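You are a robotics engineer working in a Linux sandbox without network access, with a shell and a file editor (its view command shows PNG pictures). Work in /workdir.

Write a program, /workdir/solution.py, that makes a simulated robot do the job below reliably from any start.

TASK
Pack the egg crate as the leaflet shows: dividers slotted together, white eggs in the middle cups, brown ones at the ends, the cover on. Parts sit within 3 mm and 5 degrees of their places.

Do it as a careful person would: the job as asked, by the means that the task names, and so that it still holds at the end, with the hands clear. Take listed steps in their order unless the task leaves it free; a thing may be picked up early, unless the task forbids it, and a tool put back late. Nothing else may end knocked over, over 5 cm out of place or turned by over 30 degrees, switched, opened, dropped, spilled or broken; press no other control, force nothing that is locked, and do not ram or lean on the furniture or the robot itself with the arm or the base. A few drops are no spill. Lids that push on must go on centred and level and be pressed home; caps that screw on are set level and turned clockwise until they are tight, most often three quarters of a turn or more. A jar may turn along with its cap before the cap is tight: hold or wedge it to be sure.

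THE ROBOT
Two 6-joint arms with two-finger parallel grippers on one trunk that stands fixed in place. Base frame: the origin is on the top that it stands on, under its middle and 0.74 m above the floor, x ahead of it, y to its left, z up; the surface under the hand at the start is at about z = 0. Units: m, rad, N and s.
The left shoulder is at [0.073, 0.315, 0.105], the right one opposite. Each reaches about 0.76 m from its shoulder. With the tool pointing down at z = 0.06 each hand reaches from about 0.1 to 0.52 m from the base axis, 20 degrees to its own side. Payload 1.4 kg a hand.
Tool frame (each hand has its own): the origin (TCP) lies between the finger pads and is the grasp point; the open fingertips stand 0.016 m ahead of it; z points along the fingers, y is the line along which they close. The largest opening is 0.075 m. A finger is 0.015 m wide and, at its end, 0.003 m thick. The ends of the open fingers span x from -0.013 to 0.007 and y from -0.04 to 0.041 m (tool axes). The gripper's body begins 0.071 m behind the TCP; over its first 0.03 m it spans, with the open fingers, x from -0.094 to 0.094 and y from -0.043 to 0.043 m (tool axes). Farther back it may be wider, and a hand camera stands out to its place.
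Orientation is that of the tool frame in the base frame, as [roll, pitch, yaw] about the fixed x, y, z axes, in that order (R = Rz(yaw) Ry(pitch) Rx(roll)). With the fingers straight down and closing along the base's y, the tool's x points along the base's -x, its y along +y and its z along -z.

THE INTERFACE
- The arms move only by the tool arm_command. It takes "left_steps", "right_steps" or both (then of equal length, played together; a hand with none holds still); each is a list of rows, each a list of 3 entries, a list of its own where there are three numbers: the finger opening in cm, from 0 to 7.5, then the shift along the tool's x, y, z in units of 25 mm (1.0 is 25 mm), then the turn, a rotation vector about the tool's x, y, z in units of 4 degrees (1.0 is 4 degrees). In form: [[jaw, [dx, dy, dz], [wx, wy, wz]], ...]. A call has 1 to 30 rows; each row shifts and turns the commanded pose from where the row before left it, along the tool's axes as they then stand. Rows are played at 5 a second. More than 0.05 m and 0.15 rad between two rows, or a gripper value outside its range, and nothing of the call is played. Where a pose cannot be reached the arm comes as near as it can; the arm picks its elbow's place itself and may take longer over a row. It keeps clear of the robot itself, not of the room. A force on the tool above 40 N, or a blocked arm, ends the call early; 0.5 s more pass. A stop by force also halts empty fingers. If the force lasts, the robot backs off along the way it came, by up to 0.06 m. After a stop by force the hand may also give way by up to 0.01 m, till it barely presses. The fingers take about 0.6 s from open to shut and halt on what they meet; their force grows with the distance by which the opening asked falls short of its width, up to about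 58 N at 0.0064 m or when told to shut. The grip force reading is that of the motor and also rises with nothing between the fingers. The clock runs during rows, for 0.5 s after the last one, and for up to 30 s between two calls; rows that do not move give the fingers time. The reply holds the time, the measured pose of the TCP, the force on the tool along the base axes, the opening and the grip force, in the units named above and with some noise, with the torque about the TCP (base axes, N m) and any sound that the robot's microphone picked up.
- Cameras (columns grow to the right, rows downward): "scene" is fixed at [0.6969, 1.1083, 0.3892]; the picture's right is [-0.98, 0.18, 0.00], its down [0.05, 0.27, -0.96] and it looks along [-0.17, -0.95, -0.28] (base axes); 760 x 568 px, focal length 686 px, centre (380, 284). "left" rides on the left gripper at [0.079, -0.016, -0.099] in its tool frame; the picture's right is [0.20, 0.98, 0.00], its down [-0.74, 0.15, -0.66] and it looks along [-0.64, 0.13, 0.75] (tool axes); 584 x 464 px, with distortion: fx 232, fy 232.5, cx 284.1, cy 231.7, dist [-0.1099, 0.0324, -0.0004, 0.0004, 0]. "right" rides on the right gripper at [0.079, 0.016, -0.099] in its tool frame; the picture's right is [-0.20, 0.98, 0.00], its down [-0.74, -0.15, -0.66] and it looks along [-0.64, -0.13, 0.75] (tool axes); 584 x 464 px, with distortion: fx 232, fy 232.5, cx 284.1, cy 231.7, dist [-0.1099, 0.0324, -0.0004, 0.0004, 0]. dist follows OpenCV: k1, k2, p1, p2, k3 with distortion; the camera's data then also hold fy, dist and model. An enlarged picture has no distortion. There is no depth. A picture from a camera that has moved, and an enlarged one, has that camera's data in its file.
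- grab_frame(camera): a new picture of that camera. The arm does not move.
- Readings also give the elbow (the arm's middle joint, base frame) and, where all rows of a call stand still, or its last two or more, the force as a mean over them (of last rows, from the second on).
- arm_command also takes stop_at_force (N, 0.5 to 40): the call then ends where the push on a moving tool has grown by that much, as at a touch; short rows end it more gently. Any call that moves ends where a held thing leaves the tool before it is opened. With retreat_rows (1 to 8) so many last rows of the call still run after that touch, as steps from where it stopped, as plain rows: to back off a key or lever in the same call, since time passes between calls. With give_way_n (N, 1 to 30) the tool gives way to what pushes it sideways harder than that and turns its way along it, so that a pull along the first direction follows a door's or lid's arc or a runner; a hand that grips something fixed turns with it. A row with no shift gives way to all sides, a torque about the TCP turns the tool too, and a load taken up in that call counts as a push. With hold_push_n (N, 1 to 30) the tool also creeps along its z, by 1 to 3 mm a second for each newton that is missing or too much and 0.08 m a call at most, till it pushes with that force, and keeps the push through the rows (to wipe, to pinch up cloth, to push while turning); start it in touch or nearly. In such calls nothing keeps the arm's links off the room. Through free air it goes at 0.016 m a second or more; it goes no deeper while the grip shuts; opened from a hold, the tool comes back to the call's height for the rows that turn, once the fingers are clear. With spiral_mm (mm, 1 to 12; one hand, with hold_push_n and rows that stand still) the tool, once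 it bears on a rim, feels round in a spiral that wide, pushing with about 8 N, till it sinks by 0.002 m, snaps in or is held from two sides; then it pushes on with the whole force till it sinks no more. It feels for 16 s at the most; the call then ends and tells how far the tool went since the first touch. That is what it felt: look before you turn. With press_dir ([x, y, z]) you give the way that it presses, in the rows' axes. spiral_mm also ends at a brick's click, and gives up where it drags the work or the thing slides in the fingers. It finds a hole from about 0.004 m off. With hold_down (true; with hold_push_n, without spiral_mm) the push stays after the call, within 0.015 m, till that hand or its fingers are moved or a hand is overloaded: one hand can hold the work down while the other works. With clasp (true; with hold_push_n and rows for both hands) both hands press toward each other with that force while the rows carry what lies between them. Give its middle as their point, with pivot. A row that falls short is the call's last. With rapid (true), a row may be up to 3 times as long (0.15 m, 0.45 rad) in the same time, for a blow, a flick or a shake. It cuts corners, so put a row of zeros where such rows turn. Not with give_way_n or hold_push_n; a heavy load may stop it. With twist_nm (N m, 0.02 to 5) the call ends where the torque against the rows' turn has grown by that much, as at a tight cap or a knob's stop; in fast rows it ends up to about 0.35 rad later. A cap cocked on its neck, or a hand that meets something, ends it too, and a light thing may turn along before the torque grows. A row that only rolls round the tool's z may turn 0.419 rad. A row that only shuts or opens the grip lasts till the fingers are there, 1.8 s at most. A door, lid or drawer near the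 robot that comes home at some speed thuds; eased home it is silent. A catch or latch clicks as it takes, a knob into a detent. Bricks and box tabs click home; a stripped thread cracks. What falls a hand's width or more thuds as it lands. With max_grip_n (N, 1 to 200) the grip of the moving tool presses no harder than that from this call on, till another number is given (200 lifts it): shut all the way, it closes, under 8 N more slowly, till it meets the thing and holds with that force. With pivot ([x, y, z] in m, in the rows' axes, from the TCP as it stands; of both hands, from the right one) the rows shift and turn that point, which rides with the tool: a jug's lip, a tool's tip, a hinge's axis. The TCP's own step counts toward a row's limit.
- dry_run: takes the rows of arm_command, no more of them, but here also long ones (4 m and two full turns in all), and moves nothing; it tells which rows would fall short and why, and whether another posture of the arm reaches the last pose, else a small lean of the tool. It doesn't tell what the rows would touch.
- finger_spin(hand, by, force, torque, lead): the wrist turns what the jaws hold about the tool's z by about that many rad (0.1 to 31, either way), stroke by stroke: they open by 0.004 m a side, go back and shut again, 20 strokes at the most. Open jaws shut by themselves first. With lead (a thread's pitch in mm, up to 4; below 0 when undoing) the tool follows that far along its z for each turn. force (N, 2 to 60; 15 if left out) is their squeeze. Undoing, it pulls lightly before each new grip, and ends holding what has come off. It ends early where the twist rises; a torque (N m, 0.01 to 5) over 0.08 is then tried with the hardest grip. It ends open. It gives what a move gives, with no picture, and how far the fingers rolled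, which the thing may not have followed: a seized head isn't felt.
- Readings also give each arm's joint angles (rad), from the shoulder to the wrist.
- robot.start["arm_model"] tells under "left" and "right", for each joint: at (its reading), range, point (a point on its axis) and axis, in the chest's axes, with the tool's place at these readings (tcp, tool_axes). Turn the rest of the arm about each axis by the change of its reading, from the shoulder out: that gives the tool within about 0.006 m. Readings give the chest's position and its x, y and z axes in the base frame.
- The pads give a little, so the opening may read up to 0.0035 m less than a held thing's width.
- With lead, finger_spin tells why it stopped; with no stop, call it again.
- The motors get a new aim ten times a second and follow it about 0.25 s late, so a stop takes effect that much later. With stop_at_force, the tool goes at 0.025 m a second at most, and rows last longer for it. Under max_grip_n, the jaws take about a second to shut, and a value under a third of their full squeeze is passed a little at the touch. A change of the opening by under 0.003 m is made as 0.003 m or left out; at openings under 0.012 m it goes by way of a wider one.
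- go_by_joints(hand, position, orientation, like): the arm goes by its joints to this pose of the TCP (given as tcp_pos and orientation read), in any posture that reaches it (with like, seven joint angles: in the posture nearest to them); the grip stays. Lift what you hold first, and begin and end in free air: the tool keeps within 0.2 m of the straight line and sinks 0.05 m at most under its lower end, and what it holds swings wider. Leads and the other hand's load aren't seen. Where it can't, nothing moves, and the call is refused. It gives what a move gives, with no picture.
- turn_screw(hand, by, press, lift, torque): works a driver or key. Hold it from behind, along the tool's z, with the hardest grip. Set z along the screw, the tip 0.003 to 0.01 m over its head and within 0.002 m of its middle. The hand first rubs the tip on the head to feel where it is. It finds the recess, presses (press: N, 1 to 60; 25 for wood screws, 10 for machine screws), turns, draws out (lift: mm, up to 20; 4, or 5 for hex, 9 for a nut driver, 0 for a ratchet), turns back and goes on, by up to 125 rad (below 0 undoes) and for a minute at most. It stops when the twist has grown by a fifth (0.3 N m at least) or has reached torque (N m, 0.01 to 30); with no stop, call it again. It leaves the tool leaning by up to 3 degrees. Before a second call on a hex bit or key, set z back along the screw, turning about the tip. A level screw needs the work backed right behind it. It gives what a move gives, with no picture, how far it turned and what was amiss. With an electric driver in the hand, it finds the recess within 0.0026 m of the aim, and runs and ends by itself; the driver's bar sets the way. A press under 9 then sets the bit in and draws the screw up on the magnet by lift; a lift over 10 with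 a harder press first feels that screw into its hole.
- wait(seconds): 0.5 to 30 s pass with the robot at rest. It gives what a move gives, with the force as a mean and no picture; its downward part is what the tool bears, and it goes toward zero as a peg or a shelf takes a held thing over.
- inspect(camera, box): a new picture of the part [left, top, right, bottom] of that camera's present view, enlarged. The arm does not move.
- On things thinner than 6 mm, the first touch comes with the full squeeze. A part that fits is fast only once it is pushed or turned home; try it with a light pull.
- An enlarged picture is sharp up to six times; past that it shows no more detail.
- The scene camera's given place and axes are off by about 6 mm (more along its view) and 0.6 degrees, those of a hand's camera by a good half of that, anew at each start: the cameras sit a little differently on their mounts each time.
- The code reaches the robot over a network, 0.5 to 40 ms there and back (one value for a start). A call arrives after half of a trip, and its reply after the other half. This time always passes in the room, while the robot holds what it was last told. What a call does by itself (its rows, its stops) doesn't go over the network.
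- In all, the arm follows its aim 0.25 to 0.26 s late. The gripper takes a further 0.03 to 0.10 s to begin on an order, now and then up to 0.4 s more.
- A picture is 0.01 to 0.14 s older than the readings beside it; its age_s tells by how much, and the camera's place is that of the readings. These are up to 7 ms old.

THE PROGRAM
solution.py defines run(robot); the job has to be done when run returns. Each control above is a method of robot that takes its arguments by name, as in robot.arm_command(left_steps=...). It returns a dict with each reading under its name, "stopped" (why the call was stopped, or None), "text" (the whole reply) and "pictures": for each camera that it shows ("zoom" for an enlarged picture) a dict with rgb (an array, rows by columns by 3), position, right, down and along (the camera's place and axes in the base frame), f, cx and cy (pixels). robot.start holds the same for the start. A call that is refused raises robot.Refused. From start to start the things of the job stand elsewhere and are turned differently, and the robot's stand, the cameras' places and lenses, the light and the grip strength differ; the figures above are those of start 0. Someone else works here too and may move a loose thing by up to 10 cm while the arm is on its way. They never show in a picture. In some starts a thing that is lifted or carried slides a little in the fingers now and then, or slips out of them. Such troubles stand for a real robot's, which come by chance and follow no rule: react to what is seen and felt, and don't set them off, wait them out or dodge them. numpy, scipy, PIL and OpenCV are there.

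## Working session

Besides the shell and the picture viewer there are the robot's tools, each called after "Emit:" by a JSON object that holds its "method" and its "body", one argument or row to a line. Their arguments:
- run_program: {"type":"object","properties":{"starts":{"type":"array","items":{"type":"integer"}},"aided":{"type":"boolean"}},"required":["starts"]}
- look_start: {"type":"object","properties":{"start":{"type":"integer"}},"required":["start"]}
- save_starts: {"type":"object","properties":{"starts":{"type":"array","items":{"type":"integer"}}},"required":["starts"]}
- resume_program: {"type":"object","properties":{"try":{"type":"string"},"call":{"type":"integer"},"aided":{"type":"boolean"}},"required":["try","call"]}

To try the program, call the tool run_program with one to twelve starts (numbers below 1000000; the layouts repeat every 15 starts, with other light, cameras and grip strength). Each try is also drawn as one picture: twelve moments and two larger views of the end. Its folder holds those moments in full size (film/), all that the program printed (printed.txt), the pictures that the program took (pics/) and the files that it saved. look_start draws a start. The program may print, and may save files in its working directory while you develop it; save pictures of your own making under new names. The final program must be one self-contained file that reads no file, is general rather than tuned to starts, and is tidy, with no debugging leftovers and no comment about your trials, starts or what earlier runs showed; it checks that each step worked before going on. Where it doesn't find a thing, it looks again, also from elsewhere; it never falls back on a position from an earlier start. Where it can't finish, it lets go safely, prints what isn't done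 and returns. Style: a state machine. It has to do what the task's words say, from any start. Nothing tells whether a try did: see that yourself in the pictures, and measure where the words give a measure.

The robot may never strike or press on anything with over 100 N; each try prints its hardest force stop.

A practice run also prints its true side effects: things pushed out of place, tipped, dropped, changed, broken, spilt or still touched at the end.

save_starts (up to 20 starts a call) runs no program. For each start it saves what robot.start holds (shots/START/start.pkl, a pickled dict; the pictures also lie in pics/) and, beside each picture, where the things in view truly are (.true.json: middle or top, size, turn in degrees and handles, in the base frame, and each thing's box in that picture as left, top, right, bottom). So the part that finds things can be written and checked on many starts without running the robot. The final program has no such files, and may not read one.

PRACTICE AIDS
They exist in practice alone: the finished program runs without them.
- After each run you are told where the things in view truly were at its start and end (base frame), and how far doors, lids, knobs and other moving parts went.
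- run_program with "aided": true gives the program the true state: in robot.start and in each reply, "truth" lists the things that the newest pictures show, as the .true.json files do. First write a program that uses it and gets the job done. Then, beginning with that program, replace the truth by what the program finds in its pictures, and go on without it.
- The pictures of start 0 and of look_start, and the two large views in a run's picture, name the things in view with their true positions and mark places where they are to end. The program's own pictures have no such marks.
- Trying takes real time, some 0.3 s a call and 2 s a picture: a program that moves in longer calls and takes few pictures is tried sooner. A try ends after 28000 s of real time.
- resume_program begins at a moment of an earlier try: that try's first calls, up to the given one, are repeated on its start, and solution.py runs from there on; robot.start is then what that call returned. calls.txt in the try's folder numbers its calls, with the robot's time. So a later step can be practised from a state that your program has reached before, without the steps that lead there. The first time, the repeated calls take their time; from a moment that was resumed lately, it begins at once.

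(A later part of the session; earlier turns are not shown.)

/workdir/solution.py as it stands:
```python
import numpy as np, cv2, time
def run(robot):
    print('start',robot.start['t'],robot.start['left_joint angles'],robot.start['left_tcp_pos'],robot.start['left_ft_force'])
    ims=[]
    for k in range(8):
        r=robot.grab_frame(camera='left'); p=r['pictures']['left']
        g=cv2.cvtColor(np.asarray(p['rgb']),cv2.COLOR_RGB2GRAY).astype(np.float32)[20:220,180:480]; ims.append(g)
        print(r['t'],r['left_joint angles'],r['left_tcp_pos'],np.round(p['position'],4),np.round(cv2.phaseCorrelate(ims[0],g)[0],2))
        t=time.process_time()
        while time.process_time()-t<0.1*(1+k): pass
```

```bash
cd /workdir; ls; wc -l src/*.py; cat dev/build.sh; ls dev; ls runs | tail -20
```

```text
__pycache__
bak
dev
pics
runs
shots
solution.py
src
start0
v
    89 src/01_geom.py
   199 src/02_shape.py
   239 src/03_view.py
    86 src/04_parts.py
   112 src/05_robot.py
   139 src/06_map.py
   239 src/07_arm.py
   124 src/08_world.py
    91 src/09_find.py
   199 src/10_survey.py
   195 src/11_plan.py
    95 src/12_scout.py
   208 src/13_hands.py
   164 src/14_job.py
  2179 total
#!/bin/sh
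# usage: build.sh [extra dev files]
cd /workdir; cat src/[01]*.py "$@" > solution.py; python3 -m py_compile solution.py && wc -l solution.py
build.sh
cal3.py
cal4.py
cal5.py
cal6.py
cal7.py
cal_crate.py
cal_rest.py
cal_rest2.py
col.py
ed.py
err2.py
err3.py
err4.py
err5.py
errmodel.py
exp1.py
exp2.py
exp3.py
exp4.py
exp5.py
exp6.py
exp7.py
exp8.py
exp9.py
fake.py
hooks.py
job.py
kin0.py
lib.py
mont.py
plot.py
sh.sh
sum.py
sum.sh
t1.py
t10.py
t2.py
t3.py
t4.py
t5.py
t6.py
t7.py
t8.py
t9.py
util.py
vm.py
017_start8
017_start9
018_start0
018_start14
018_start8
018_start9
019_start2
020_start0
020_start3
020_start6
020_start8
021_start3
021_start6
021_start8
021_start9
022_start3
022_start6
022_start8
022_start9
023_start9
```

```bash
cd /workdir; cat src/01_geom.py src/02_shape.py src/03_view.py
```

```text
import copy
import functools
import itertools
import math

import cv2
import numpy as np
from scipy.linalg import block_diag
from scipy.spatial import ConvexHull
from scipy.spatial.transform import Rotation

MM = 0.001
DEG = math.pi / 180
X, Y, Z = np.eye(3)


# ---------------------------------------------------------------- poses

def pose(R=None, p=None):
    T = np.eye(4)
    if R is not None:
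        T[:3, :3] = R
    if p is not None:
        T[:3, 3] = p
    return T


def turn(vector):
    return Rotation.from_rotvec(np.asarray(vector, float)).as_matrix()


def turn_vector(R):
    return Rotation.from_matrix(R).as_rotvec()


def inv(T):
    return pose(T[:3, :3].T, -T[:3, :3].T @ T[:3, 3])


def apply(T, points):
    return np.asarray(points) @ T[:3, :3].T + T[:3, 3]


def flat(x, y, yaw, z=0.0):
    """An upright pose."""
    return pose(turn(Z * yaw), [x, y, z])


def yaw_of(T):
    return math.atan2(T[1, 0], T[0, 0])


def shifted(T, d):
    return pose(T[:3, :3], T[:3, 3] + d)


def unit(v):
    v = np.asarray(v, float)
    return v / np.maximum(np.linalg.norm(v, axis=-1, keepdims=True), 1e-12)


def angle(a, b):
    return math.acos(float(np.clip(unit(a) @ unit(b), -1, 1)))


def swing(a, b):
    """The shortest turn that takes direction a to direction b."""
    axis = np.cross(a, b)
    return turn(unit(axis if np.linalg.norm(axis) > 1e-9 else np.cross(a, [0.6, 0.8, 0.1])) * angle(a, b))


def gap(A, B):
    """Shift and turn, along the base axes, that take pose A to pose B."""
    return np.r_[B[:3, 3] - A[:3, 3], turn_vector(B[:3, :3] @ A[:3, :3].T)]


def nudged(T, d):
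    return pose(turn(d[3:]) @ T[:3, :3], T[:3, 3] + d[:3])


def between(A, B, share):
    return nudged(A, gap(A, B) * share)


def down(yaw, tilt=0.0, lean=0.0):
    """Tool axes: fingers down, the camera behind the heading `yaw`; `tilt` swings the fingers toward
    the heading and `lean` to its left."""
    return turn(Z * yaw) @ turn(-Y * tilt) @ turn(X * lean) @ np.diag([-1.0, 1.0, -1.0])


# ---------------------------------------------------------------- solid models

TABLE, WOOD, FLOOR, GREY, TEAK, HANDLE, BROWN, WHITE, PAPER, HAND = range(10)
# Colour of each surface: log lightness, log red/green, log green/blue.
COLOURS = np.array([[4.65, -0.18, -0.16], [5.00, 0.20, 0.45], [4.50, 0.30, 0.75], [5.05, 0.05, 0.10],
                    [4.35, 0.42, 0.60], [4.50, 0.62, 0.50], [4.75, 0.38, 0.48], [5.25, 0.04, 0.08],
                    [5.20, 0.05, 0.08], [3.90, 0.03, 0.00]])


class Shape:
    """A rigid thing made of convex pieces and rings, with sample points along its edges."""

    def __init__(self):
        self.pieces, self.rings, self.corners = [], [], np.zeros((0, 3))
        self.points, self.tangents = np.zeros((0, 3)), np.zeros((0, 3))

    def _add_edge(self, points, tangents):
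        self.points = np.vstack([self.points, points])
        self.tangents = np.vstack([self.tangents, np.broadcast_to(tangents, points.shape)])

    def hull(self, corners, surface, spacing=5 * MM, few=2):
        corners = np.asarray(corners, float)
        planes = []
        for plane in ConvexHull(corners).equations:
            if not any(np.allclose(plane, other, atol=1e-6) for other in planes):
                planes.append(plane)
        planes = np.array(planes)
        self.pieces.append((planes, surface))
        self.corners = np.vstack([self.corners, corners])
        on = np.abs(corners @ planes[:, :3].T + planes[:, 3]) < 1e-7
        for i, j in itertools.combinations(range(len(corners)), 2):
            length = np.linalg.norm(corners[j] - corners[i])
            if spacing and (on[i] & on[j]).sum() >= 2 and length > 2.5 * MM:
                count = round(length / spacing)
                share = (np.arange(count)[:, None] + 0.5) / count if count > 2 else np.linspace([0.3], [0.7], few)
                self._add_edge(corners[i] + share * (corners[j] - corners[i]), (corners[j] - corners[i]) / length)
        return self

    def box(self, xs, ys, zs, surface, spacing=5 * MM):
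        return self.hull(list(itertools.product(xs, ys, zs)), surface, spacing)

    def ring(self, x, y, inner, outer, bottom, top):
        self.rings.append((x, y, inner, outer, bottom, top))
        self.corners = np.vstack([self.corners, [x, y, top]])
        a = np.linspace(0, 2 * math.pi, 24, endpoint=False)
        for radius in (inner, outer):
            self._add_edge(np.c_[x + radius * np.cos(a), y + radius * np.sin(a), np.full(24, top)],
                           np.c_[-np.sin(a), np.cos(a), 0 * a])
        return self

    def edges(self, eye):
        return self.points, self.tangents

    def distance(self, points):
        """A lower bound of each point's distance."""
        gaps = [(points @ planes[:, :3].T + planes[:, 3]).max(1) for planes, _ in self.pieces]
        gaps += [np.maximum(np.linalg.norm(points[:, :2] - (x, y), axis=1) - outer, points[:, 2] - top)
                 for x, y, _, outer, _, top in self.rings]
        return np.min(gaps, axis=0)

    def cast(self, eye, rays):
        """Distance, normal and surface of the first hit of each ray."""
        dist, normal, surface = np.full(len(rays), np.inf), np.zeros_like(rays), np.zeros(len(rays), int)

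        def take(hit, t, n, kind):
            hit = hit & (t > 0) & (t < dist)
            dist[hit], normal[hit], surface[hit] = t[hit], np.broadcast_to(n, rays.shape)[hit], kind

        for planes, kind in self.pieces:
            rate = rays @ planes[:, :3].T
            rate[np.abs(rate) < 1e-12] = 1e-12
            t = -(planes[:, :3] @ eye + planes[:, 3]) / rate
            entry = np.where(rate < 0, t, -np.inf)
            first = entry.max(1)
            take(first < np.where(rate > 0, t, np.inf).min(1), first, planes[entry.argmax(1), :3], kind)
        for x, y, inner, outer, bottom, top in self.rings:
            o, d = eye[:2] - (x, y), rays[:, :2]
            t = (top - eye[2]) / np.minimum(rays[:, 2], -1e-9)
            radius = np.linalg.norm(o + t[:, None] * d, axis=1)
            take((radius > inner) & (radius < outer), t, Z, GREY)
            a, b = (d * d).sum(1) + 1e-12, d @ o
            for r, sign in ((outer, 1), (inner, -1)):
                root = b * b - a * (o @ o - r * r)
                t = (-b - sign * np.sqrt(np.maximum(root, 0))) / a
                z = eye[2] + t * rays[:, 2]
                take((root > 0) & (z > bottom) & (z < top), t, np.c_[sign * (o + t[:, None] * d) / r, 0 * t], GREY)
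        return dist, normal, surface


class EggShape:
    """An egg about its middle, with its long axis along z."""

    def __init__(self, surface, radius=21.3 * MM, half=28.6 * MM, taper=0.135):
        self.surface, self.taper, self.axes = surface, taper, np.array([radius, radius, half])
        t = np.linspace(0, math.pi, 181)
        self.r = radius * np.sin(t) * (1 + taper * np.cos(t))
        self.z = half * np.cos(t)
        self.slope = np.arctan2(-np.gradient(self.z), np.gradient(self.r))
        self.points = self.support(unit(np.random.default_rng(0).normal(size=(200, 3))))
        self.corners = np.array(list(itertools.product((-1.02, 1.02), repeat=3))) * self.axes

    def support(self, normals):
        """The points of the shell that have these normals."""
        slope = np.arccos(np.clip(normals[:, 2], -1, 1))
        r, z = np.interp(slope, self.slope, self.r), np.interp(slope, self.slope, self.z)
        return np.c_[unit(normals[:, :2]) * r[:, None], z]

    def edges(self, eye):
        toward = unit(eye)
        a = np.linspace(0, 2 * math.pi, 64, endpoint=False)[:, None]
        first = unit(np.cross(toward, [0.6, 0.8, 0.01]))
        out = np.cos(a) * first + np.sin(a) * np.cross(toward, first)
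        normals = out
        for _ in range(3):
            sine = (self.support(normals) * normals).sum(1, keepdims=True) / np.linalg.norm(eye)
            normals = out * np.sqrt(np.maximum(1 - sine ** 2, 0)) + toward * sine
        points = self.support(normals)
        return points, unit(np.cross(normals, points - eye))

    def distance(self, points):
        radius = np.linalg.norm(points[:, :2], axis=1)
        slope = self.slope[::6]
        reach = self.r[::6] * np.sin(slope) + self.z[::6] * np.cos(slope)
        return (radius[:, None] * np.sin(slope) + points[:, 2:] * np.cos(slope) - reach).max(1)

    def cast(self, eye, rays):
        """Meets each ray with the ellipsoid that is as wide as the egg at that height."""
        t = -rays @ eye
        for _ in range(3):
            swell = 1 + self.taper * np.clip((eye[2] + t * rays[:, 2]) / self.axes[2], -1, 1)
            axes = self.axes * np.c_[swell, swell, np.ones(len(rays))] - 0.2 * MM
            o, d = eye / axes, rays / axes
            a, b = (d * d).sum(1), (d * o).sum(1)
            root = b * b - a * ((o * o).sum(1) - 1)
            t = (-b - np.sqrt(np.maximum(root, 0))) / a
        normal = unit((o + t[:, None] * d) / axes)
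        return np.where((root > 0) & (t > 0), t, np.inf), normal, np.full(len(rays), self.surface)


class Group:
    """Several bodies taken as one shape."""

    def __init__(self, bodies):
        self.bodies = bodies
        self.corners = np.vstack([apply(body.T, body.shape.corners) for body in bodies])

    def edges(self, eye):
        parts = [(body.T, *body.shape.edges(apply(inv(body.T), eye))) for body in self.bodies]
        return (np.vstack([apply(T, points) for T, points, _ in parts]),
                np.vstack([tangents @ T[:3, :3].T for T, _, tangents in parts]))

    def cast(self, eye, rays):
        return cast_all(self.bodies, eye, rays)[:3]


class Body:
    """A shape at a pose."""

    def __init__(self, shape, T):
        self.shape, self.T = shape, T
        self.low, self.high = shape.corners.min(0), shape.corners.max(0)

    @property
    def at(self):
        return self.T[:3, 3]

    def near_rays(self, eye, rays):
        """Indices of the rays that pass through the body's bounding box."""
        o, d = apply(inv(self.T), eye), rays @ self.T[:3, :3] + 1e-12
        a, b = (self.low - o) / d, (self.high - o) / d
        return np.flatnonzero(np.maximum(a, b).min(1) > np.maximum(np.minimum(a, b).max(1), 0))

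    def cast(self, eye, rays):
        dist, normal, surface = self.shape.cast(apply(inv(self.T), eye), rays @ self.T[:3, :3])
        return dist, normal @ self.T[:3, :3].T, surface

    def distance(self, points, cap):
        """Each point's distance, counted up to `cap`."""
        local = apply(inv(self.T), points)
        near = ((local > self.low - cap) & (local < self.high + cap)).all(-1)
        result = np.full(near.shape, cap)
        if near.any():
            result[near] = np.minimum(self.shape.distance(local[near]), cap)
        return result


def cast_all(bodies, eye, rays):
    """First hits among the bodies: distance, normal, surface and the body's index (-1: the table)."""
    dist, normal = np.full(len(rays), np.inf), np.tile(Z, (len(rays), 1))
    surface, index = np.full(len(rays), TABLE), np.full(len(rays), -1)
    for k, body in enumerate(bodies):
        near = body.near_rays(eye, rays)
        if len(near):
            d, n, s = body.cast(eye, rays[near])
            first = d < dist[near]
            hit = near[first]
            dist[hit], normal[hit], surface[hit], index[hit] = d[first], n[first], s[first], k
    return dist, normal, surface, index

# ---------------------------------------------------------------- pictures and edge fitting

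CHANNEL_WEIGHT = np.array([0.6, 1.5, 1.0])
DRAWS = np.random.default_rng(0).normal(size=(1500, 6))


class View:
    """A picture with its camera."""

    def __init__(self, picture):
        self.rgb = np.asarray(picture["rgb"])
        self.height, self.width = self.rgb.shape[:2]
        axes = np.column_stack([picture["right"], picture["down"], picture["along"]])
        self.T = pose(Rotation.from_matrix(axes).as_matrix(), picture["position"])
        self.focal = np.array([picture["f"], picture.get("fy", picture["f"])])
        self.centre = np.array([picture["cx"], picture["cy"]]) - 0.5
        self.dist = np.array(picture.get("dist", np.zeros(5)), float)
        log = np.log(self.rgb.astype(np.float32) + 16)
        self.colour = np.dstack([log.mean(2), log[..., 0] - log[..., 1], log[..., 1] - log[..., 2]])
        self.blurred = {}
        self.camera = None

    @property
    def eye(self):
        return self.T[:3, 3]

    def smooth(self, sigma):
        if sigma not in self.blurred:
            self.blurred[sigma] = cv2.GaussianBlur(self.colour, (0, 0), sigma)
        return self.blurred[sigma]

    def _distort(self, xy):
        k1, k2, p1, p2, k3 = self.dist
        x, y = xy[..., 0], xy[..., 1]
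        rr = np.minimum(x * x + y * y, 4.0)
        gain = 1 + rr * (k1 + rr * (k2 + rr * k3))
        return np.stack([x * gain + 2 * p1 * x * y + p2 * (rr + 2 * x * x),
                         y * gain + 2 * p2 * x * y + p1 * (rr + 2 * y * y)], -1)

    def project(self, points):
        local = (np.asarray(points) - self.eye) @ self.T[:3, :3]
        xy = local[..., :2] / np.maximum(local[..., 2:], 1e-4)
        return (self._distort(xy) if self.dist.any() else xy) * self.focal + self.centre

    def rays(self, pixels):
        seen = (np.asarray(pixels, float) - self.centre) / self.focal
        xy = seen.copy()
        for _ in range(8 if self.dist.any() else 0):
            xy += seen - self._distort(xy)
        return unit(np.concatenate([xy, np.ones_like(xy[..., :1])], -1)) @ self.T[:3, :3].T

    def on_level(self, pixels, z):
        rays = self.rays(pixels)
        return self.eye + rays * (z - self.eye[2]) / np.minimum(rays[..., 2:], -1e-3)

    def inside(self, pixels, margin=3):
        u, v = pixels[..., 0], pixels[..., 1]
        return (u >= margin) & (v >= margin) & (u <= self.width - 1 - margin) & (v <= self.height - 1 - margin)

    def scale(self, point):
        """Pixels per metre at this point."""
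        return self.focal[0] / max(np.linalg.norm(point - self.eye), 0.02)


def sample(image, pixels):
    """The image's values at a table of pixels."""
    parts = np.array_split(pixels.astype(np.float32), len(pixels) // 30000 + 1)
    return np.concatenate([cv2.remap(image, part, None, cv2.INTER_LINEAR, borderMode=cv2.BORDER_REPLICATE) for part in parts])


class Edges:
    """The edge points of a body that a view should show, with the colour step expected across each."""

    def __init__(self, view, body, others=(), side=1.3, least=0.12):
        points, tangents = body.shape.edges(apply(inv(body.T), view.eye))
        world = apply(body.T, points)
        pixels = view.project(world)
        along = view.project(world + 1e-4 * tangents @ body.T[:3, :3].T) - pixels
        keep = np.flatnonzero(view.inside(pixels) & (np.linalg.norm(along, axis=1) > 2e-5 * view.scale(body.at)))
        bodies = [body, *others]
        reach = np.linalg.norm(world[keep] - view.eye, axis=1)
        dist, _, surface, _ = cast_all(bodies, view.eye, unit(world[keep] - view.eye))
        hidden = dist < reach - np.where((surface == BROWN) | (surface == WHITE), 6 * MM, 0.3 * MM)
        keep, reach = keep[~hidden], reach[~hidden]
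        across = unit(along[keep]) @ np.array([[0, 1.0], [-1.0, 0]])
        if not len(keep):
            self.index = keep
            return
        side = max(side, 0.4 * MM * view.scale(body.at))
        sides = [cast_all(bodies, view.eye, view.rays(pixels[keep] + sign * side * across)) for sign in (-1, 1)]
        colours, clear = [], np.ones(len(keep), bool)
        for dist, normal, surface, index in sides:
            colour = COLOURS[surface]
            colour[:, 0] += 0.45 * (np.maximum(normal[:, 2], 0) - 1) * (surface < BROWN)
            colour[:, 0] -= 0.25 * (dist > reach + 5 * MM) * (surface != HAND)
            colours.append(colour)
            clear &= (index == 0) | (dist > reach - 1.5 * MM)
        step = (colours[1] - colours[0]) * CHANNEL_WEIGHT
        self.rounded = isinstance(body.shape, EggShape)
        clear &= ((np.linalg.norm(step, axis=1) > least) | self.rounded) & ((sides[0][3] == 0) | (sides[1][3] == 0))
        self.view, self.index = view, keep[clear]
        self.points, self.tangents = points[self.index], tangents[self.index]
        self.across, self.step = across[clear], step[clear]
        beyond = [(dist > reach + 3 * MM) | (index != 0) for dist, _, _, index in sides]
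        self.outward = (beyond[1] * 1.0 - beyond[0])[clear]

    def __len__(self):
        return len(self.index)

    def search(self, T, reach, blur):
        """Looks across each edge for its colour step: the pixels found and how well they agree.
        The shading of a rounded thing can't be foreseen, so there the step is taken as it shows."""
        pixels = self.view.project(apply(T, self.points))
        stride = max(0.5, blur / 2)
        offsets = np.arange(-math.ceil(reach / stride) - 2, math.ceil(reach / stride) + 3) * stride
        line = pixels[:, None] + offsets[None, :, None] * self.across[:, None]
        along = self.across[:, None, ::-1] * (1, -1)
        image = self.view.smooth(blur)
        profile = sum(sample(image, line + k * blur * along) for k in (-1.5, 0, 1.5)) / 3 * CHANNEL_WEIGHT
        slope = (profile[:, 2:] - profile[:, :-2]) * (1.3 * math.hypot(blur, 0.7) / stride)
        step = profile[:, -1] - profile[:, 0] if self.rounded else self.step
        size = np.maximum(np.linalg.norm(step, axis=1), 0.12)[:, None]
        response = np.einsum("nsc,nc->ns", slope, step) / size
        alike = response / (np.linalg.norm(slope, axis=2) + 1e-6)
        middle, offsets = response[:, 1:-1], offsets[2:-2]
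        peak = (middle >= response[:, :-2]) & (middle > response[:, 2:]) & self.view.inside(line[:, 2:-2], 2)
        merit = peak * np.clip((middle - 0.03) / (0.4 * size), 0, 1) * np.clip((alike[:, 1:-1] - 0.3) / 0.4, 0, 1)
        strength = np.clip(middle / size, 0, 1)
        best = (merit * (1 + strength) * np.exp(-0.5 * (offsets / (0.7 * reach)) ** 2)).argmax(1)
        rows = np.arange(len(best))
        left, top, right = (response[rows, best + k] for k in range(3))
        fine = np.clip(0.5 * (left - right) / np.minimum(left - 2 * top + right, -1e-9), -0.5, 0.5)
        return pixels + (offsets[best] + fine * stride)[:, None] * self.across, merit[rows, best]

    def linearised(self, T, found):
        """Distances to the pixels found, and their derivatives by the body's shift and turn."""
        world = apply(T, self.points)
        pixels = self.view.project(world)
        by_shift = np.column_stack([((self.view.project(world + 1e-5 * axis) - pixels) * self.across).sum(1) / 1e-5
                                    for axis in (X, Y, Z)])
        return ((found - pixels) * self.across).sum(1), np.c_[by_shift, np.cross(world - T[:3, 3], by_shift)]


class Fit:
    """A pose found in a picture. Of the edge points `expected` there, `count` show; `info` and `pull` are
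    the curvature and the slope of the edges' misfit at that pose."""

    def __init__(self, T, count=0, expected=0, info=None, pull=None):
        self.T, self.count, self.expected, self.info, self.pull = T, count, expected, info, pull
        self.support = count / max(expected, 25)


def spread(shift, tilt):
    """Covariance of a pose known to within these shifts and turns."""
    return np.diag(np.r_[np.broadcast_to(shift, 3), np.broadcast_to(tilt, 3)] ** 2)


def turned(doubt, axes):
    """A covariance given along these axes, along the axes that they are given in."""
    frame = np.kron(np.eye(2), axes[:3, :3])
    return frame @ doubt @ frame.T


def about(doubt, lever):
    """A covariance about one point, about the point that lies `lever` from it."""
    carry = np.eye(6)
    carry[:3, 3:] = np.cross(np.eye(3), lever).T
    return carry @ doubt @ carry.T


def fit_pose(view, body, doubt, others=(), reaches=(5, 3, 2, 1.5), anchor=None):
    """Moves the body until its edges lie on those in the view; `doubt` is its covariance about `anchor`.
    Blur and rounded corners make a thing look a little larger or smaller, so that swell is fitted too."""
    swell, swell_doubt = 0.0, 0.3 + 0.2 * MM * view.scale(body.at)
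    T, anchor, prior = body.T, body.T if anchor is None else anchor, np.linalg.inv(doubt)
    for reach in reaches:
        edges = Edges(view, Body(body.shape, T), others, side=max(1.3, reach / 4))
        if len(edges) < 8:
            return Fit(T)
        found, merit = edges.search(T, reach, max(0.6, reach / 5))
        for width in (0.6, 0.4, 0.3, 0.3, 0.3):
            miss, J = edges.linearised(T, found)
            rest = miss - swell * edges.outward
            weight = merit / (1 + (rest / (width * reach)) ** 2) ** 2 / max(0.6, reach / 3) ** 2
            out = weight * edges.outward
            firm = out @ edges.outward + 3 / swell_doubt ** 2
            info = J.T @ (J * weight[:, None]) - np.outer(out @ J, out @ J) / firm
            pull = J.T @ (weight * miss) - (out @ J) * (out @ miss) / firm
            step = np.linalg.solve(info + prior, pull + prior @ gap(T, anchor))
            T, pull, swell = nudged(T, step), pull - info @ step, out @ (miss - J @ step) / firm
    good = (merit > 0.4) & (np.abs(rest) < 0.7 * reach)
    return Fit(T, int(good.sum()), len(good), info, pull)


def edge_scores(view, body, moves, others, blur):
    """How well the body's edges agree with the view after each of these shifts and turns."""
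    edges = Edges(view, body, others, side=max(1.3, blur))
    if len(edges) < 8:
        return np.zeros(len(moves))
    pick = slice(None, None, len(edges) // 260 + 1)
    image = view.smooth(blur)
    slopes = [cv2.Sobel(image, cv2.CV_32F, dx, 1 - dx, scale=blur / 3) for dx in (1, 0)]
    arms = edges.points[pick] @ body.T[:3, :3].T
    across, step = edges.across[pick], edges.step[pick]
    pixels = view.project(arms @ turn(moves[:, 3:]).swapaxes(1, 2) + body.at + moves[:, None, :3])
    weights = (step * CHANNEL_WEIGHT / np.maximum((step ** 2).sum(1, keepdims=True), 0.015)).astype(np.float32)
    response = sum((sample(slope, pixels) * weights).sum(2) * across[:, k] for k, slope in enumerate(slopes))
    return (np.clip(response / 0.5, -0.3, 1) * view.inside(pixels)).mean(1)


def pixel_doubt(view, body, doubt):
    """How many pixels the body's corners may lie off where they are expected."""
    moves = DRAWS[:24] @ np.linalg.cholesky(doubt).T
    arms = body.shape.corners[::len(body.shape.corners) // 12 + 1] @ body.T[:3, :3].T
    pixels = view.project(arms @ turn(moves[:, 3:]).swapaxes(1, 2) + body.at + moves[:, None, :3])
    return float(np.median(np.linalg.norm(pixels.std(0), axis=1)))


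def search_pose(view, body, doubt, others=()):
    """Finds the body anywhere within its doubt: tries poses from coarse to fine, then fits the edges."""
    root, size = np.linalg.cholesky(doubt), pixel_doubt(view, body, doubt)
    starts, width, blur = np.zeros((1, 6)), 1.6, float(np.clip(size / 3, 1.5, 8))
    while size * width > 2.5:
        count = len(DRAWS) // len(starts) * len(starts)
        draws = np.repeat(starts, count // len(starts), 0) + DRAWS[:count] * width
        scores = edge_scores(view, body, draws @ root.T, others, round(blur, 1)) - 0.001 * (draws ** 2).sum(1)
        width, blur, starts = width * 0.3, max(blur * 0.55, 1.2), []
        for k in np.argsort(-scores)[:150]:
            if len(starts) < 5 and all(np.linalg.norm(draws[k] - other) > 2 * width for other in starts):
                starts.append(draws[k])
        starts = np.array(starts)
    best = None
    for start in starts[:2]:
        fit = fit_pose(view, Body(body.shape, nudged(body.T, root @ start)), 2 * doubt, others, anchor=body.T)
        best = fit if best is None or fit.count > best.count else best
        if best.support > 0.85:
            break
    return best
```

```bash
cd /workdir; cat src/04_parts.py src/05_robot.py src/06_map.py
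```

```text
# ---------------------------------------------------------------- the parts

def mm(*values):
    return np.array(values, float) * MM


CRATE_FEET, FLOOR_Z, WALL_Z = mm(3, 8, 24)
DIVIDER_HEIGHT = 26 * MM
HALF_LENGTH = {"long": 91.5 * MM, "short": 61.5 * MM}
CRATE_CUPS = [mm(x, y, 38) for x in (-60, 0, 60) for y in (-30, 30)]
BOARD_CUPS = [mm(x, y, 38) for x in (-78, 0, 78) for y in (-39, 39)]
# Divider frames lie in the middle of the lower edge, x along the divider.
RACK_SLOTS = [("long", flat(0, 45 * MM, 0, 6 * MM)), ("short", flat(0, 0, 0, 6 * MM)),
              ("short", flat(0, -45 * MM, 0, 6 * MM))]
CRATE_SLOTS = [("long", flat(0, 0, 0, FLOOR_Z)), ("short", flat(-30 * MM, 0, math.pi / 2, FLOOR_Z)),
               ("short", flat(30 * MM, 0, math.pi / 2, FLOOR_Z))]


def crate_shape():
    shape = Shape().box(mm(-107, 107), mm(-77, 77), mm(0.7, 7.4), WOOD)
    shape.box(mm(-88, 88), mm(-58, 58), mm(1, 8), FLOOR, 0)
    for s in (-1, 1):
        shape.box(mm(-97, 97), s * mm(62.5, 67), mm(7, 24), WOOD)
        shape.box(s * mm(92.5, 97), mm(-67, 67), mm(7, 24), WOOD)
        for span in (mm(-92.5, -32.7), mm(-27.3, 27.3), mm(32.7, 92.5)):
            shape.box(span, s * mm(58, 62.5), mm(7, 24), WOOD)
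        for span in (mm(-62.5, -2.7), mm(2.7, 62.5)):
            shape.box(s * mm(88, 92.5), span, mm(7, 24), WOOD)
    for x, y, _ in CRATE_CUPS:
        shape.ring(x, y, *mm(15.5, 21, 8, 21))
    return shape


def divider_shape(kind):
    shape, end = Shape(), HALF_LENGTH[kind] / MM - 0.15
    teeth = [(-end, -32.6), (-27.4, 27.4), (32.6, end)] if kind == "long" else [(-end, -2.6), (2.6, end)]
    outlines = [[(-end, 0), (end, 0), (end, 12.5), (-end, 12.5)]]
    outlines += [[(a, 12.5), (b, 12.5), (b, 23.4), (b - 2.6, 26), (a + 2.6, 26), (a, 23.4)] for a, b in teeth]
    for outline in outlines:
        shape.hull([mm(x, y, z if kind == "long" else 26 - z) for x, z in outline for y in (-2, 2)], TEAK, 3 * MM, 8)
    return shape


def rack_shape():
    shape = Shape().box(mm(-40, 40), mm(-65, 65), mm(0.5, 5.6), WOOD)
    for y, s, t in itertools.product((-45, 0, 45), (-1, 1), (-1, 1)):
        shape.box(s * mm(12.2, 23.7), mm(y + 3.4 * t, y + 10.9 * t), mm(5.6, 13.8), WOOD)
    return shape


def board_shape():
    shape = Shape().box(mm(-115, 115), mm(-71.5, 71.5), mm(0.5, 5.8), WOOD)
    for x, y, _ in BOARD_CUPS:
        shape.ring(x, y, *mm(15.5, 21, 6, 19))
    return shape


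def cover_shape():
    shape = Shape()
    wall = ((0, 0), (0, 66), (6, 66), (6, 2.6), (3, 0))
    for s in (-1, 1):
        shape.hull([mm(x, s * (74.5 - d), z) for x in (-104.5, 104.5) for d, z in wall], WOOD)
        shape.hull([mm(s * (104.5 - d), y, z) for y in (-74.5, 74.5) for d, z in wall], WOOD)
        shape.box(mm(-104.4, 104.4), s * mm(52.6, 74.4), mm(66, 70.8), WOOD)
    shape.box(mm(-104.4, 104.4), mm(-12.9, 12.9), mm(66, 70.8), WOOD)
    return shape.box(mm(-39.2, 39.2), mm(-7.4, 7.4), mm(70.8, 92.2), HANDLE)


def leaflet_shape():
    """A tent of card; it is known by the drawings on its face."""
    side = ((-97, 0), (-97, 4), (52, 266), (58, 264), (97, 0))
    shape = Shape().hull([mm(x, y, z) for x in (-210, 210) for y, z in side], PAPER, 0)
    up, out = unit([0, 149, 262]), unit([0, -262, 149])
    for drawing in (((56, 15), (56, 113), (194.5, 113), (194.5, 15)),
                    ((-95, 47), (-93, 78), (-60, 127), (39, 94), (40, 67), (7, 13)),
                    ((-199, 47), (-198, 68), (-177, 100), (-109, 77), (-109, 57), (-131, 25)),
                    ((-199, 182), (-177, 221), (-109, 199), (-131, 159))):
        shape.hull([mm(x, -97, 4) + (s * up + d * out) * MM for x, s in drawing for d in (-1, 0.2)], FLOOR, 6 * MM)
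    return shape


SHAPES = {"leaflet": leaflet_shape(), "cover": cover_shape(), "crate": crate_shape(), "board": board_shape(),
          "rack": rack_shape(), "long": divider_shape("long"), "short": divider_shape("short"),
          "brown": EggShape(BROWN), "white": EggShape(WHITE), "egg": EggShape(BROWN)}
EGG_COUNT = {"white": 2, "brown": 4}


# ---------------------------------------------------------------- the robot's build

SIDES = {"left": 1, "right": -1}
SHOULDER = mm(60, 300, 105)
SHOULDER_OFFSET, UPPER_ARM, FOREARM, WRIST_LINK = mm(20, 264, 252.2, 74)
CRANK = 0.2402
WRIST = mm(-44, 0, -166.3)
# Joints: swing, shoulder, elbow, wrist pitch, wrist bend, roll.
JOINT_LOW = np.array([-2.5, -1.536, 0.15, -1.536, -1.536, -2.059])
JOINT_HIGH = np.array([2.5, 2.059, 2.814, 1.536, 1.536, 2.059])
SAG_PER_METRE = np.array([[0, 1.5, 0, 0, 0, 0], [0, 1.5, 2, 0, 0, 0], [0, 1.5, 2, 2.5, 0, 0]]) * DEG
STAND_TILT = -1.1 * DEG
WIDEST = 75 * MM
TIP = 16 * MM
# Cross-sections of a finger: z, then its span in x and in y from the pad's face.
FINGER_LEVELS = mm((16, -7.1, 5.3, 0, 2.7), (-11.1, -29.3, 6, 0.6, 7.3), (-50.7, -63.1, 6.7, 3.3, 23.6))


def shoulder(side):
    return SHOULDER * (1, side, 1)


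def inverse_kinematics(T, side):
    """Joint angles for tool poses; out of reach, the elbow is beyond its limits."""
    x, z = T[..., :3, 0], T[..., :3, 2]
    wrist = T[..., :3, 3] + T[..., :3, :3] @ WRIST - shoulder(side)
    heading = np.arctan2(wrist[..., 1], wrist[..., 0])
    out = np.stack([np.cos(heading), np.sin(heading), 0 * heading], -1)
    bend = np.arcsin(np.clip((z * np.cross(Z, out)).sum(-1), -1, 1))
    pitch = np.arctan2((z * out).sum(-1), z[..., 2]) % (2 * math.pi)
    r = np.hypot(wrist[..., 0], wrist[..., 1]) - SHOULDER_OFFSET - WRIST_LINK * np.sin(pitch)
    h = wrist[..., 2] - WRIST_LINK * np.cos(pitch)
    cosine = (r * r + h * h - UPPER_ARM ** 2 - FOREARM ** 2) / (2 * UPPER_ARM * FOREARM)
    elbow = np.arccos(np.clip(cosine, -1, 1))
    lift = np.arctan2(r, h) - np.arctan2(FOREARM * np.sin(elbow), UPPER_ARM + FOREARM * np.cos(elbow))
    x0 = out * np.cos(pitch)[..., None] - Z * np.sin(pitch)[..., None]
    roll = np.arctan2((np.cross(x0, x) * z).sum(-1), (x0 * x).sum(-1))
    return np.stack([heading, lift, elbow, pitch - lift - elbow - CRANK, bend, roll], -1)


def forward_kinematics(q, side):
    """Tool poses for joint angles, and the corners of the arm from the shoulder to the wrist."""
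    heading, lift, elbow, pitch, bend, roll = np.moveaxis(np.asarray(q)[..., None], -2, 0)
    pitch = pitch + lift + elbow + CRANK
    out = X * np.cos(heading) + Y * np.sin(heading)
    joints = [shoulder(side) + SHOULDER_OFFSET * out]
    links = ((UPPER_ARM, lift), (FOREARM * math.sin(CRANK), lift + elbow + CRANK - math.pi / 2),
             (FOREARM * math.cos(CRANK), lift + elbow + CRANK), (WRIST_LINK, pitch))
    for length, slope in links:
        joints.append(joints[-1] + length * (out * np.sin(slope) + Z * np.cos(slope)))
    z = (out * np.sin(pitch) + Z * np.cos(pitch)) * np.cos(bend) + np.cross(Z, out) * np.sin(bend)
    x0 = out * np.cos(pitch) - Z * np.sin(pitch)
    x = x0 * np.cos(roll) + np.cross(z, x0) * np.sin(roll)
    T = np.zeros(x.shape[:-1] + (4, 4))
    T[..., :3, :3], T[..., 3, 3] = np.stack([x, np.cross(z, x), z], -1), 1
    T[..., :3, 3] = joints[-1] - T[..., :3, :3] @ WRIST
    return T, np.stack(joints, -2)


def slack(q):
    """How far the joints are from their nearest limit; negative out of reach."""
    return np.minimum(q - JOINT_LOW, JOINT_HIGH - q).min(-1)


def sag(q):
    """How far the joints give under the arm's weight, unseen by their readings."""
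    slopes = np.cumsum(q[..., 1:4], -1) + (0, 0, CRANK)
    return (np.sin(slopes) * (UPPER_ARM, FOREARM, 130 * MM)) @ SAG_PER_METRE


@functools.lru_cache(maxsize=64)
def hand_shape(width, side):
    """The gripper at this opening; only the fingers carry edge points."""
    shape, half = Shape(), width / 2
    for s in (-1, 1):
        for levels in zip(FINGER_LEVELS, FINGER_LEVELS[1:]):
            shape.hull([(x, s * (half + y), z) for z, x0, x1, y0, y1 in levels for x in (x0, x1) for y in (y0, y1)],
                       HAND, 2 * MM)
        shape.box(mm(-90, 14), s * np.array([0, half + 28 * MM]), mm(-72, -52), HAND, 0)
    shape.box(mm(-94, 14), mm(-48, 48), mm(-96, -72), HAND, 0)
    shape.box(mm(-78, -10), mm(-36, 36), mm(-136, -96), HAND, 0)
    shape.box(mm(-120, -10), mm(-36, 36), mm(-200, -136), HAND, 0)
    return shape.box(mm(82, 106), mm(-14, 14) - side * 16 * MM, mm(-130, -103), HAND, 0)


@functools.lru_cache(maxsize=64)
def hand_points(width, side):
    """Points over the gripper's surface, closest at the fingertips."""
    points = []
    for z in mm(16, 11, 5, -2, -11, -24, -37, -50.7):
        x0, x1, y0, y1 = (np.interp(-z, -FINGER_LEVELS[:, 0], FINGER_LEVELS[:, k]) for k in range(1, 5))
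        points += [(x, s * (width / 2 + y), z) for x in np.linspace(x0, x1, 4) for y in (y0, y1) for s in (-1, 1)]
    ys = np.linspace(-1, 1, 5)
    points += itertools.product(np.linspace(-90, 14, 5) * MM, ys * (width / 2 + 28 * MM), mm(-54, -72))
    points += itertools.product(np.linspace(-94, 14, 3) * MM, ys[::2] * 48 * MM, mm(-74, -98))
    points += itertools.product(mm(-124, -65, -4), mm(-42, 42), mm(-134, -200))
    points += itertools.product(mm(20, 50, 76, 94, 112), mm(-19, 0, 19) - side * 16 * MM, mm(-134, -92))
    return np.array(points)


def limb(a, b, radius):
    """An eight-sided bar from a to b."""
    ring = [(radius * math.cos(t), radius * math.sin(t)) for t in np.arange(8) * math.pi / 4]
    ends = (-0.6 * radius, np.linalg.norm(b - a) + 0.6 * radius)
    return Body(Shape().hull([(x, y, z) for x, y in ring for z in ends], HAND, 0), pose(swing(Z, b - a), a))


LIMB_RADIUS = 42 * MM
TRUNK = [limb(mm(0, 0, 0), mm(0, 0, 45), 50 * MM), limb(mm(0, 0, 70), mm(-170, 0, 540), 30 * MM)]
TRUNK += [limb(shoulder(side) * (1, 1, 0), shoulder(side), 55 * MM) for side in SIDES.values()]


# ---------------------------------------------------------------- the map

class Estimate:
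    """A pose, or a row of six angles, that the map keeps up to date."""

    def __init__(self, value, index):
        self.value, self.index = value, index

    def move(self, step):
        self.value = nudged(self.value, step) if self.value.ndim == 2 else self.value + step


class Map:
    """A Kalman filter over the poses of the scene camera and the things, and the errors of the hands.

    A frame is anything with a pose `T` that follows from its list of `estimates`."""

    def __init__(self):
        self.cov, self.estimates = np.zeros((0, 0)), []

    def add(self, value, doubt):
        self.estimates.append(Estimate(value, slice(len(self.cov), len(self.cov) + 6)))
        self.cov = block_diag(self.cov, doubt)
        return self.estimates[-1]

    def fade(self, estimate, share, doubt):
        """Keeps this share of what is known about an estimate's error and adds new doubt."""
        self.cov[estimate.index] *= share
        self.cov[:, estimate.index] *= share
        self.cov[estimate.index, estimate.index] += doubt

    def jacobian(self, frame, origin):
        """How the frame, as seen from `origin`, moves with each estimate."""
        T, base = frame.T, origin.T
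        J = np.zeros((6, len(self.cov)))
        for estimate in {*frame.estimates, *origin.estimates}:
            kept = estimate.value
            for k, step in enumerate(1e-5 * np.eye(6)):
                estimate.move(step)
                J[:, estimate.index.start + k] = gap(T, base @ inv(origin.T) @ frame.T) / 1e-5
                estimate.value = kept
        return J

    def doubt(self, frame, origin):
        J = self.jacobian(frame, origin)
        return J @ self.cov @ J.T + spread(0.1 * MM, 0.05 * DEG)

    def update(self, frame, origin, miss, noise):
        """Takes in that the frame, as seen from `origin`, lies off its estimate by `miss`."""
        J = self.jacobian(frame, origin)
        gain = np.linalg.solve(J @ self.cov @ J.T + noise, J @ self.cov).T
        self.cov -= gain @ J @ self.cov
        self.cov = (self.cov + self.cov.T) / 2
        step = gain @ miss
        for estimate in self.estimates:
            estimate.move(step[estimate.index])


class Table:
    """The frame of the things that stand by themselves."""
    T, estimates, known = np.eye(4), [], True


def resting(shift, yaw):
    """Doubt about a thing that stands flat."""
    return spread([shift, shift, 0.3 * MM], [0.1 * DEG, 0.1 * DEG, yaw])


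class Place:
    """A slot, a cup or another seat on a holder, and the kind of thing that it takes."""

    def __init__(self, holder, kind, offset):
        self.holder, self.kind, self.offset = holder, kind, offset

    @property
    def T(self):
        return self.holder.T @ self.offset


class Thing:
    """A part of the scene. Its estimate is its pose on its `holder`: the table, another thing or a hand."""

    def __init__(self, chart, name):
        self.chart, self.name, self.holder, self.place, self.found = chart, name, Table, None, False
        self.estimate = chart.add(np.eye(4), np.eye(6))

    @property
    def shape(self):
        return SHAPES[self.name]

    @property
    def known(self):
        return self.found and self.holder.known

    @property
    def offset(self):
        return self.estimate.value

    @property
    def T(self):
        return self.holder.T @ self.offset

    @property
    def estimates(self):
        return [self.estimate, *self.holder.estimates]

    @property
    def at(self):
        return self.T[:3, 3]

    def body(self):
        return Body(self.shape, self.T)

    def put(self, holder, T, doubt, place=None):
        """Starts afresh from pose T on that holder, with the doubt along the holder's axes."""
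        self.holder, self.estimate.value, self.place, self.found = holder, T, place, True
        self.chart.fade(self.estimate, 0, doubt)

    def loosen(self, doubt):
        """Adds doubt given along the base axes."""
        self.chart.fade(self.estimate, 1, turned(doubt, self.holder.T[:3, :3].T))


class SceneCamera:
    """The fixed camera, which sits a little off its given place."""

    def __init__(self, robot, chart):
        self.name, self.whole = "scene", View(robot.start["pictures"]["scene"])
        self.estimates = [chart.add(self.whole.T, turned(spread(mm(6, 6, 9), 0.6 * DEG), self.whole.T))]

    @property
    def T(self):
        return self.estimates[0].value

    def took(self, view):
        view.camera, view.T = self, self.T
        return view
```

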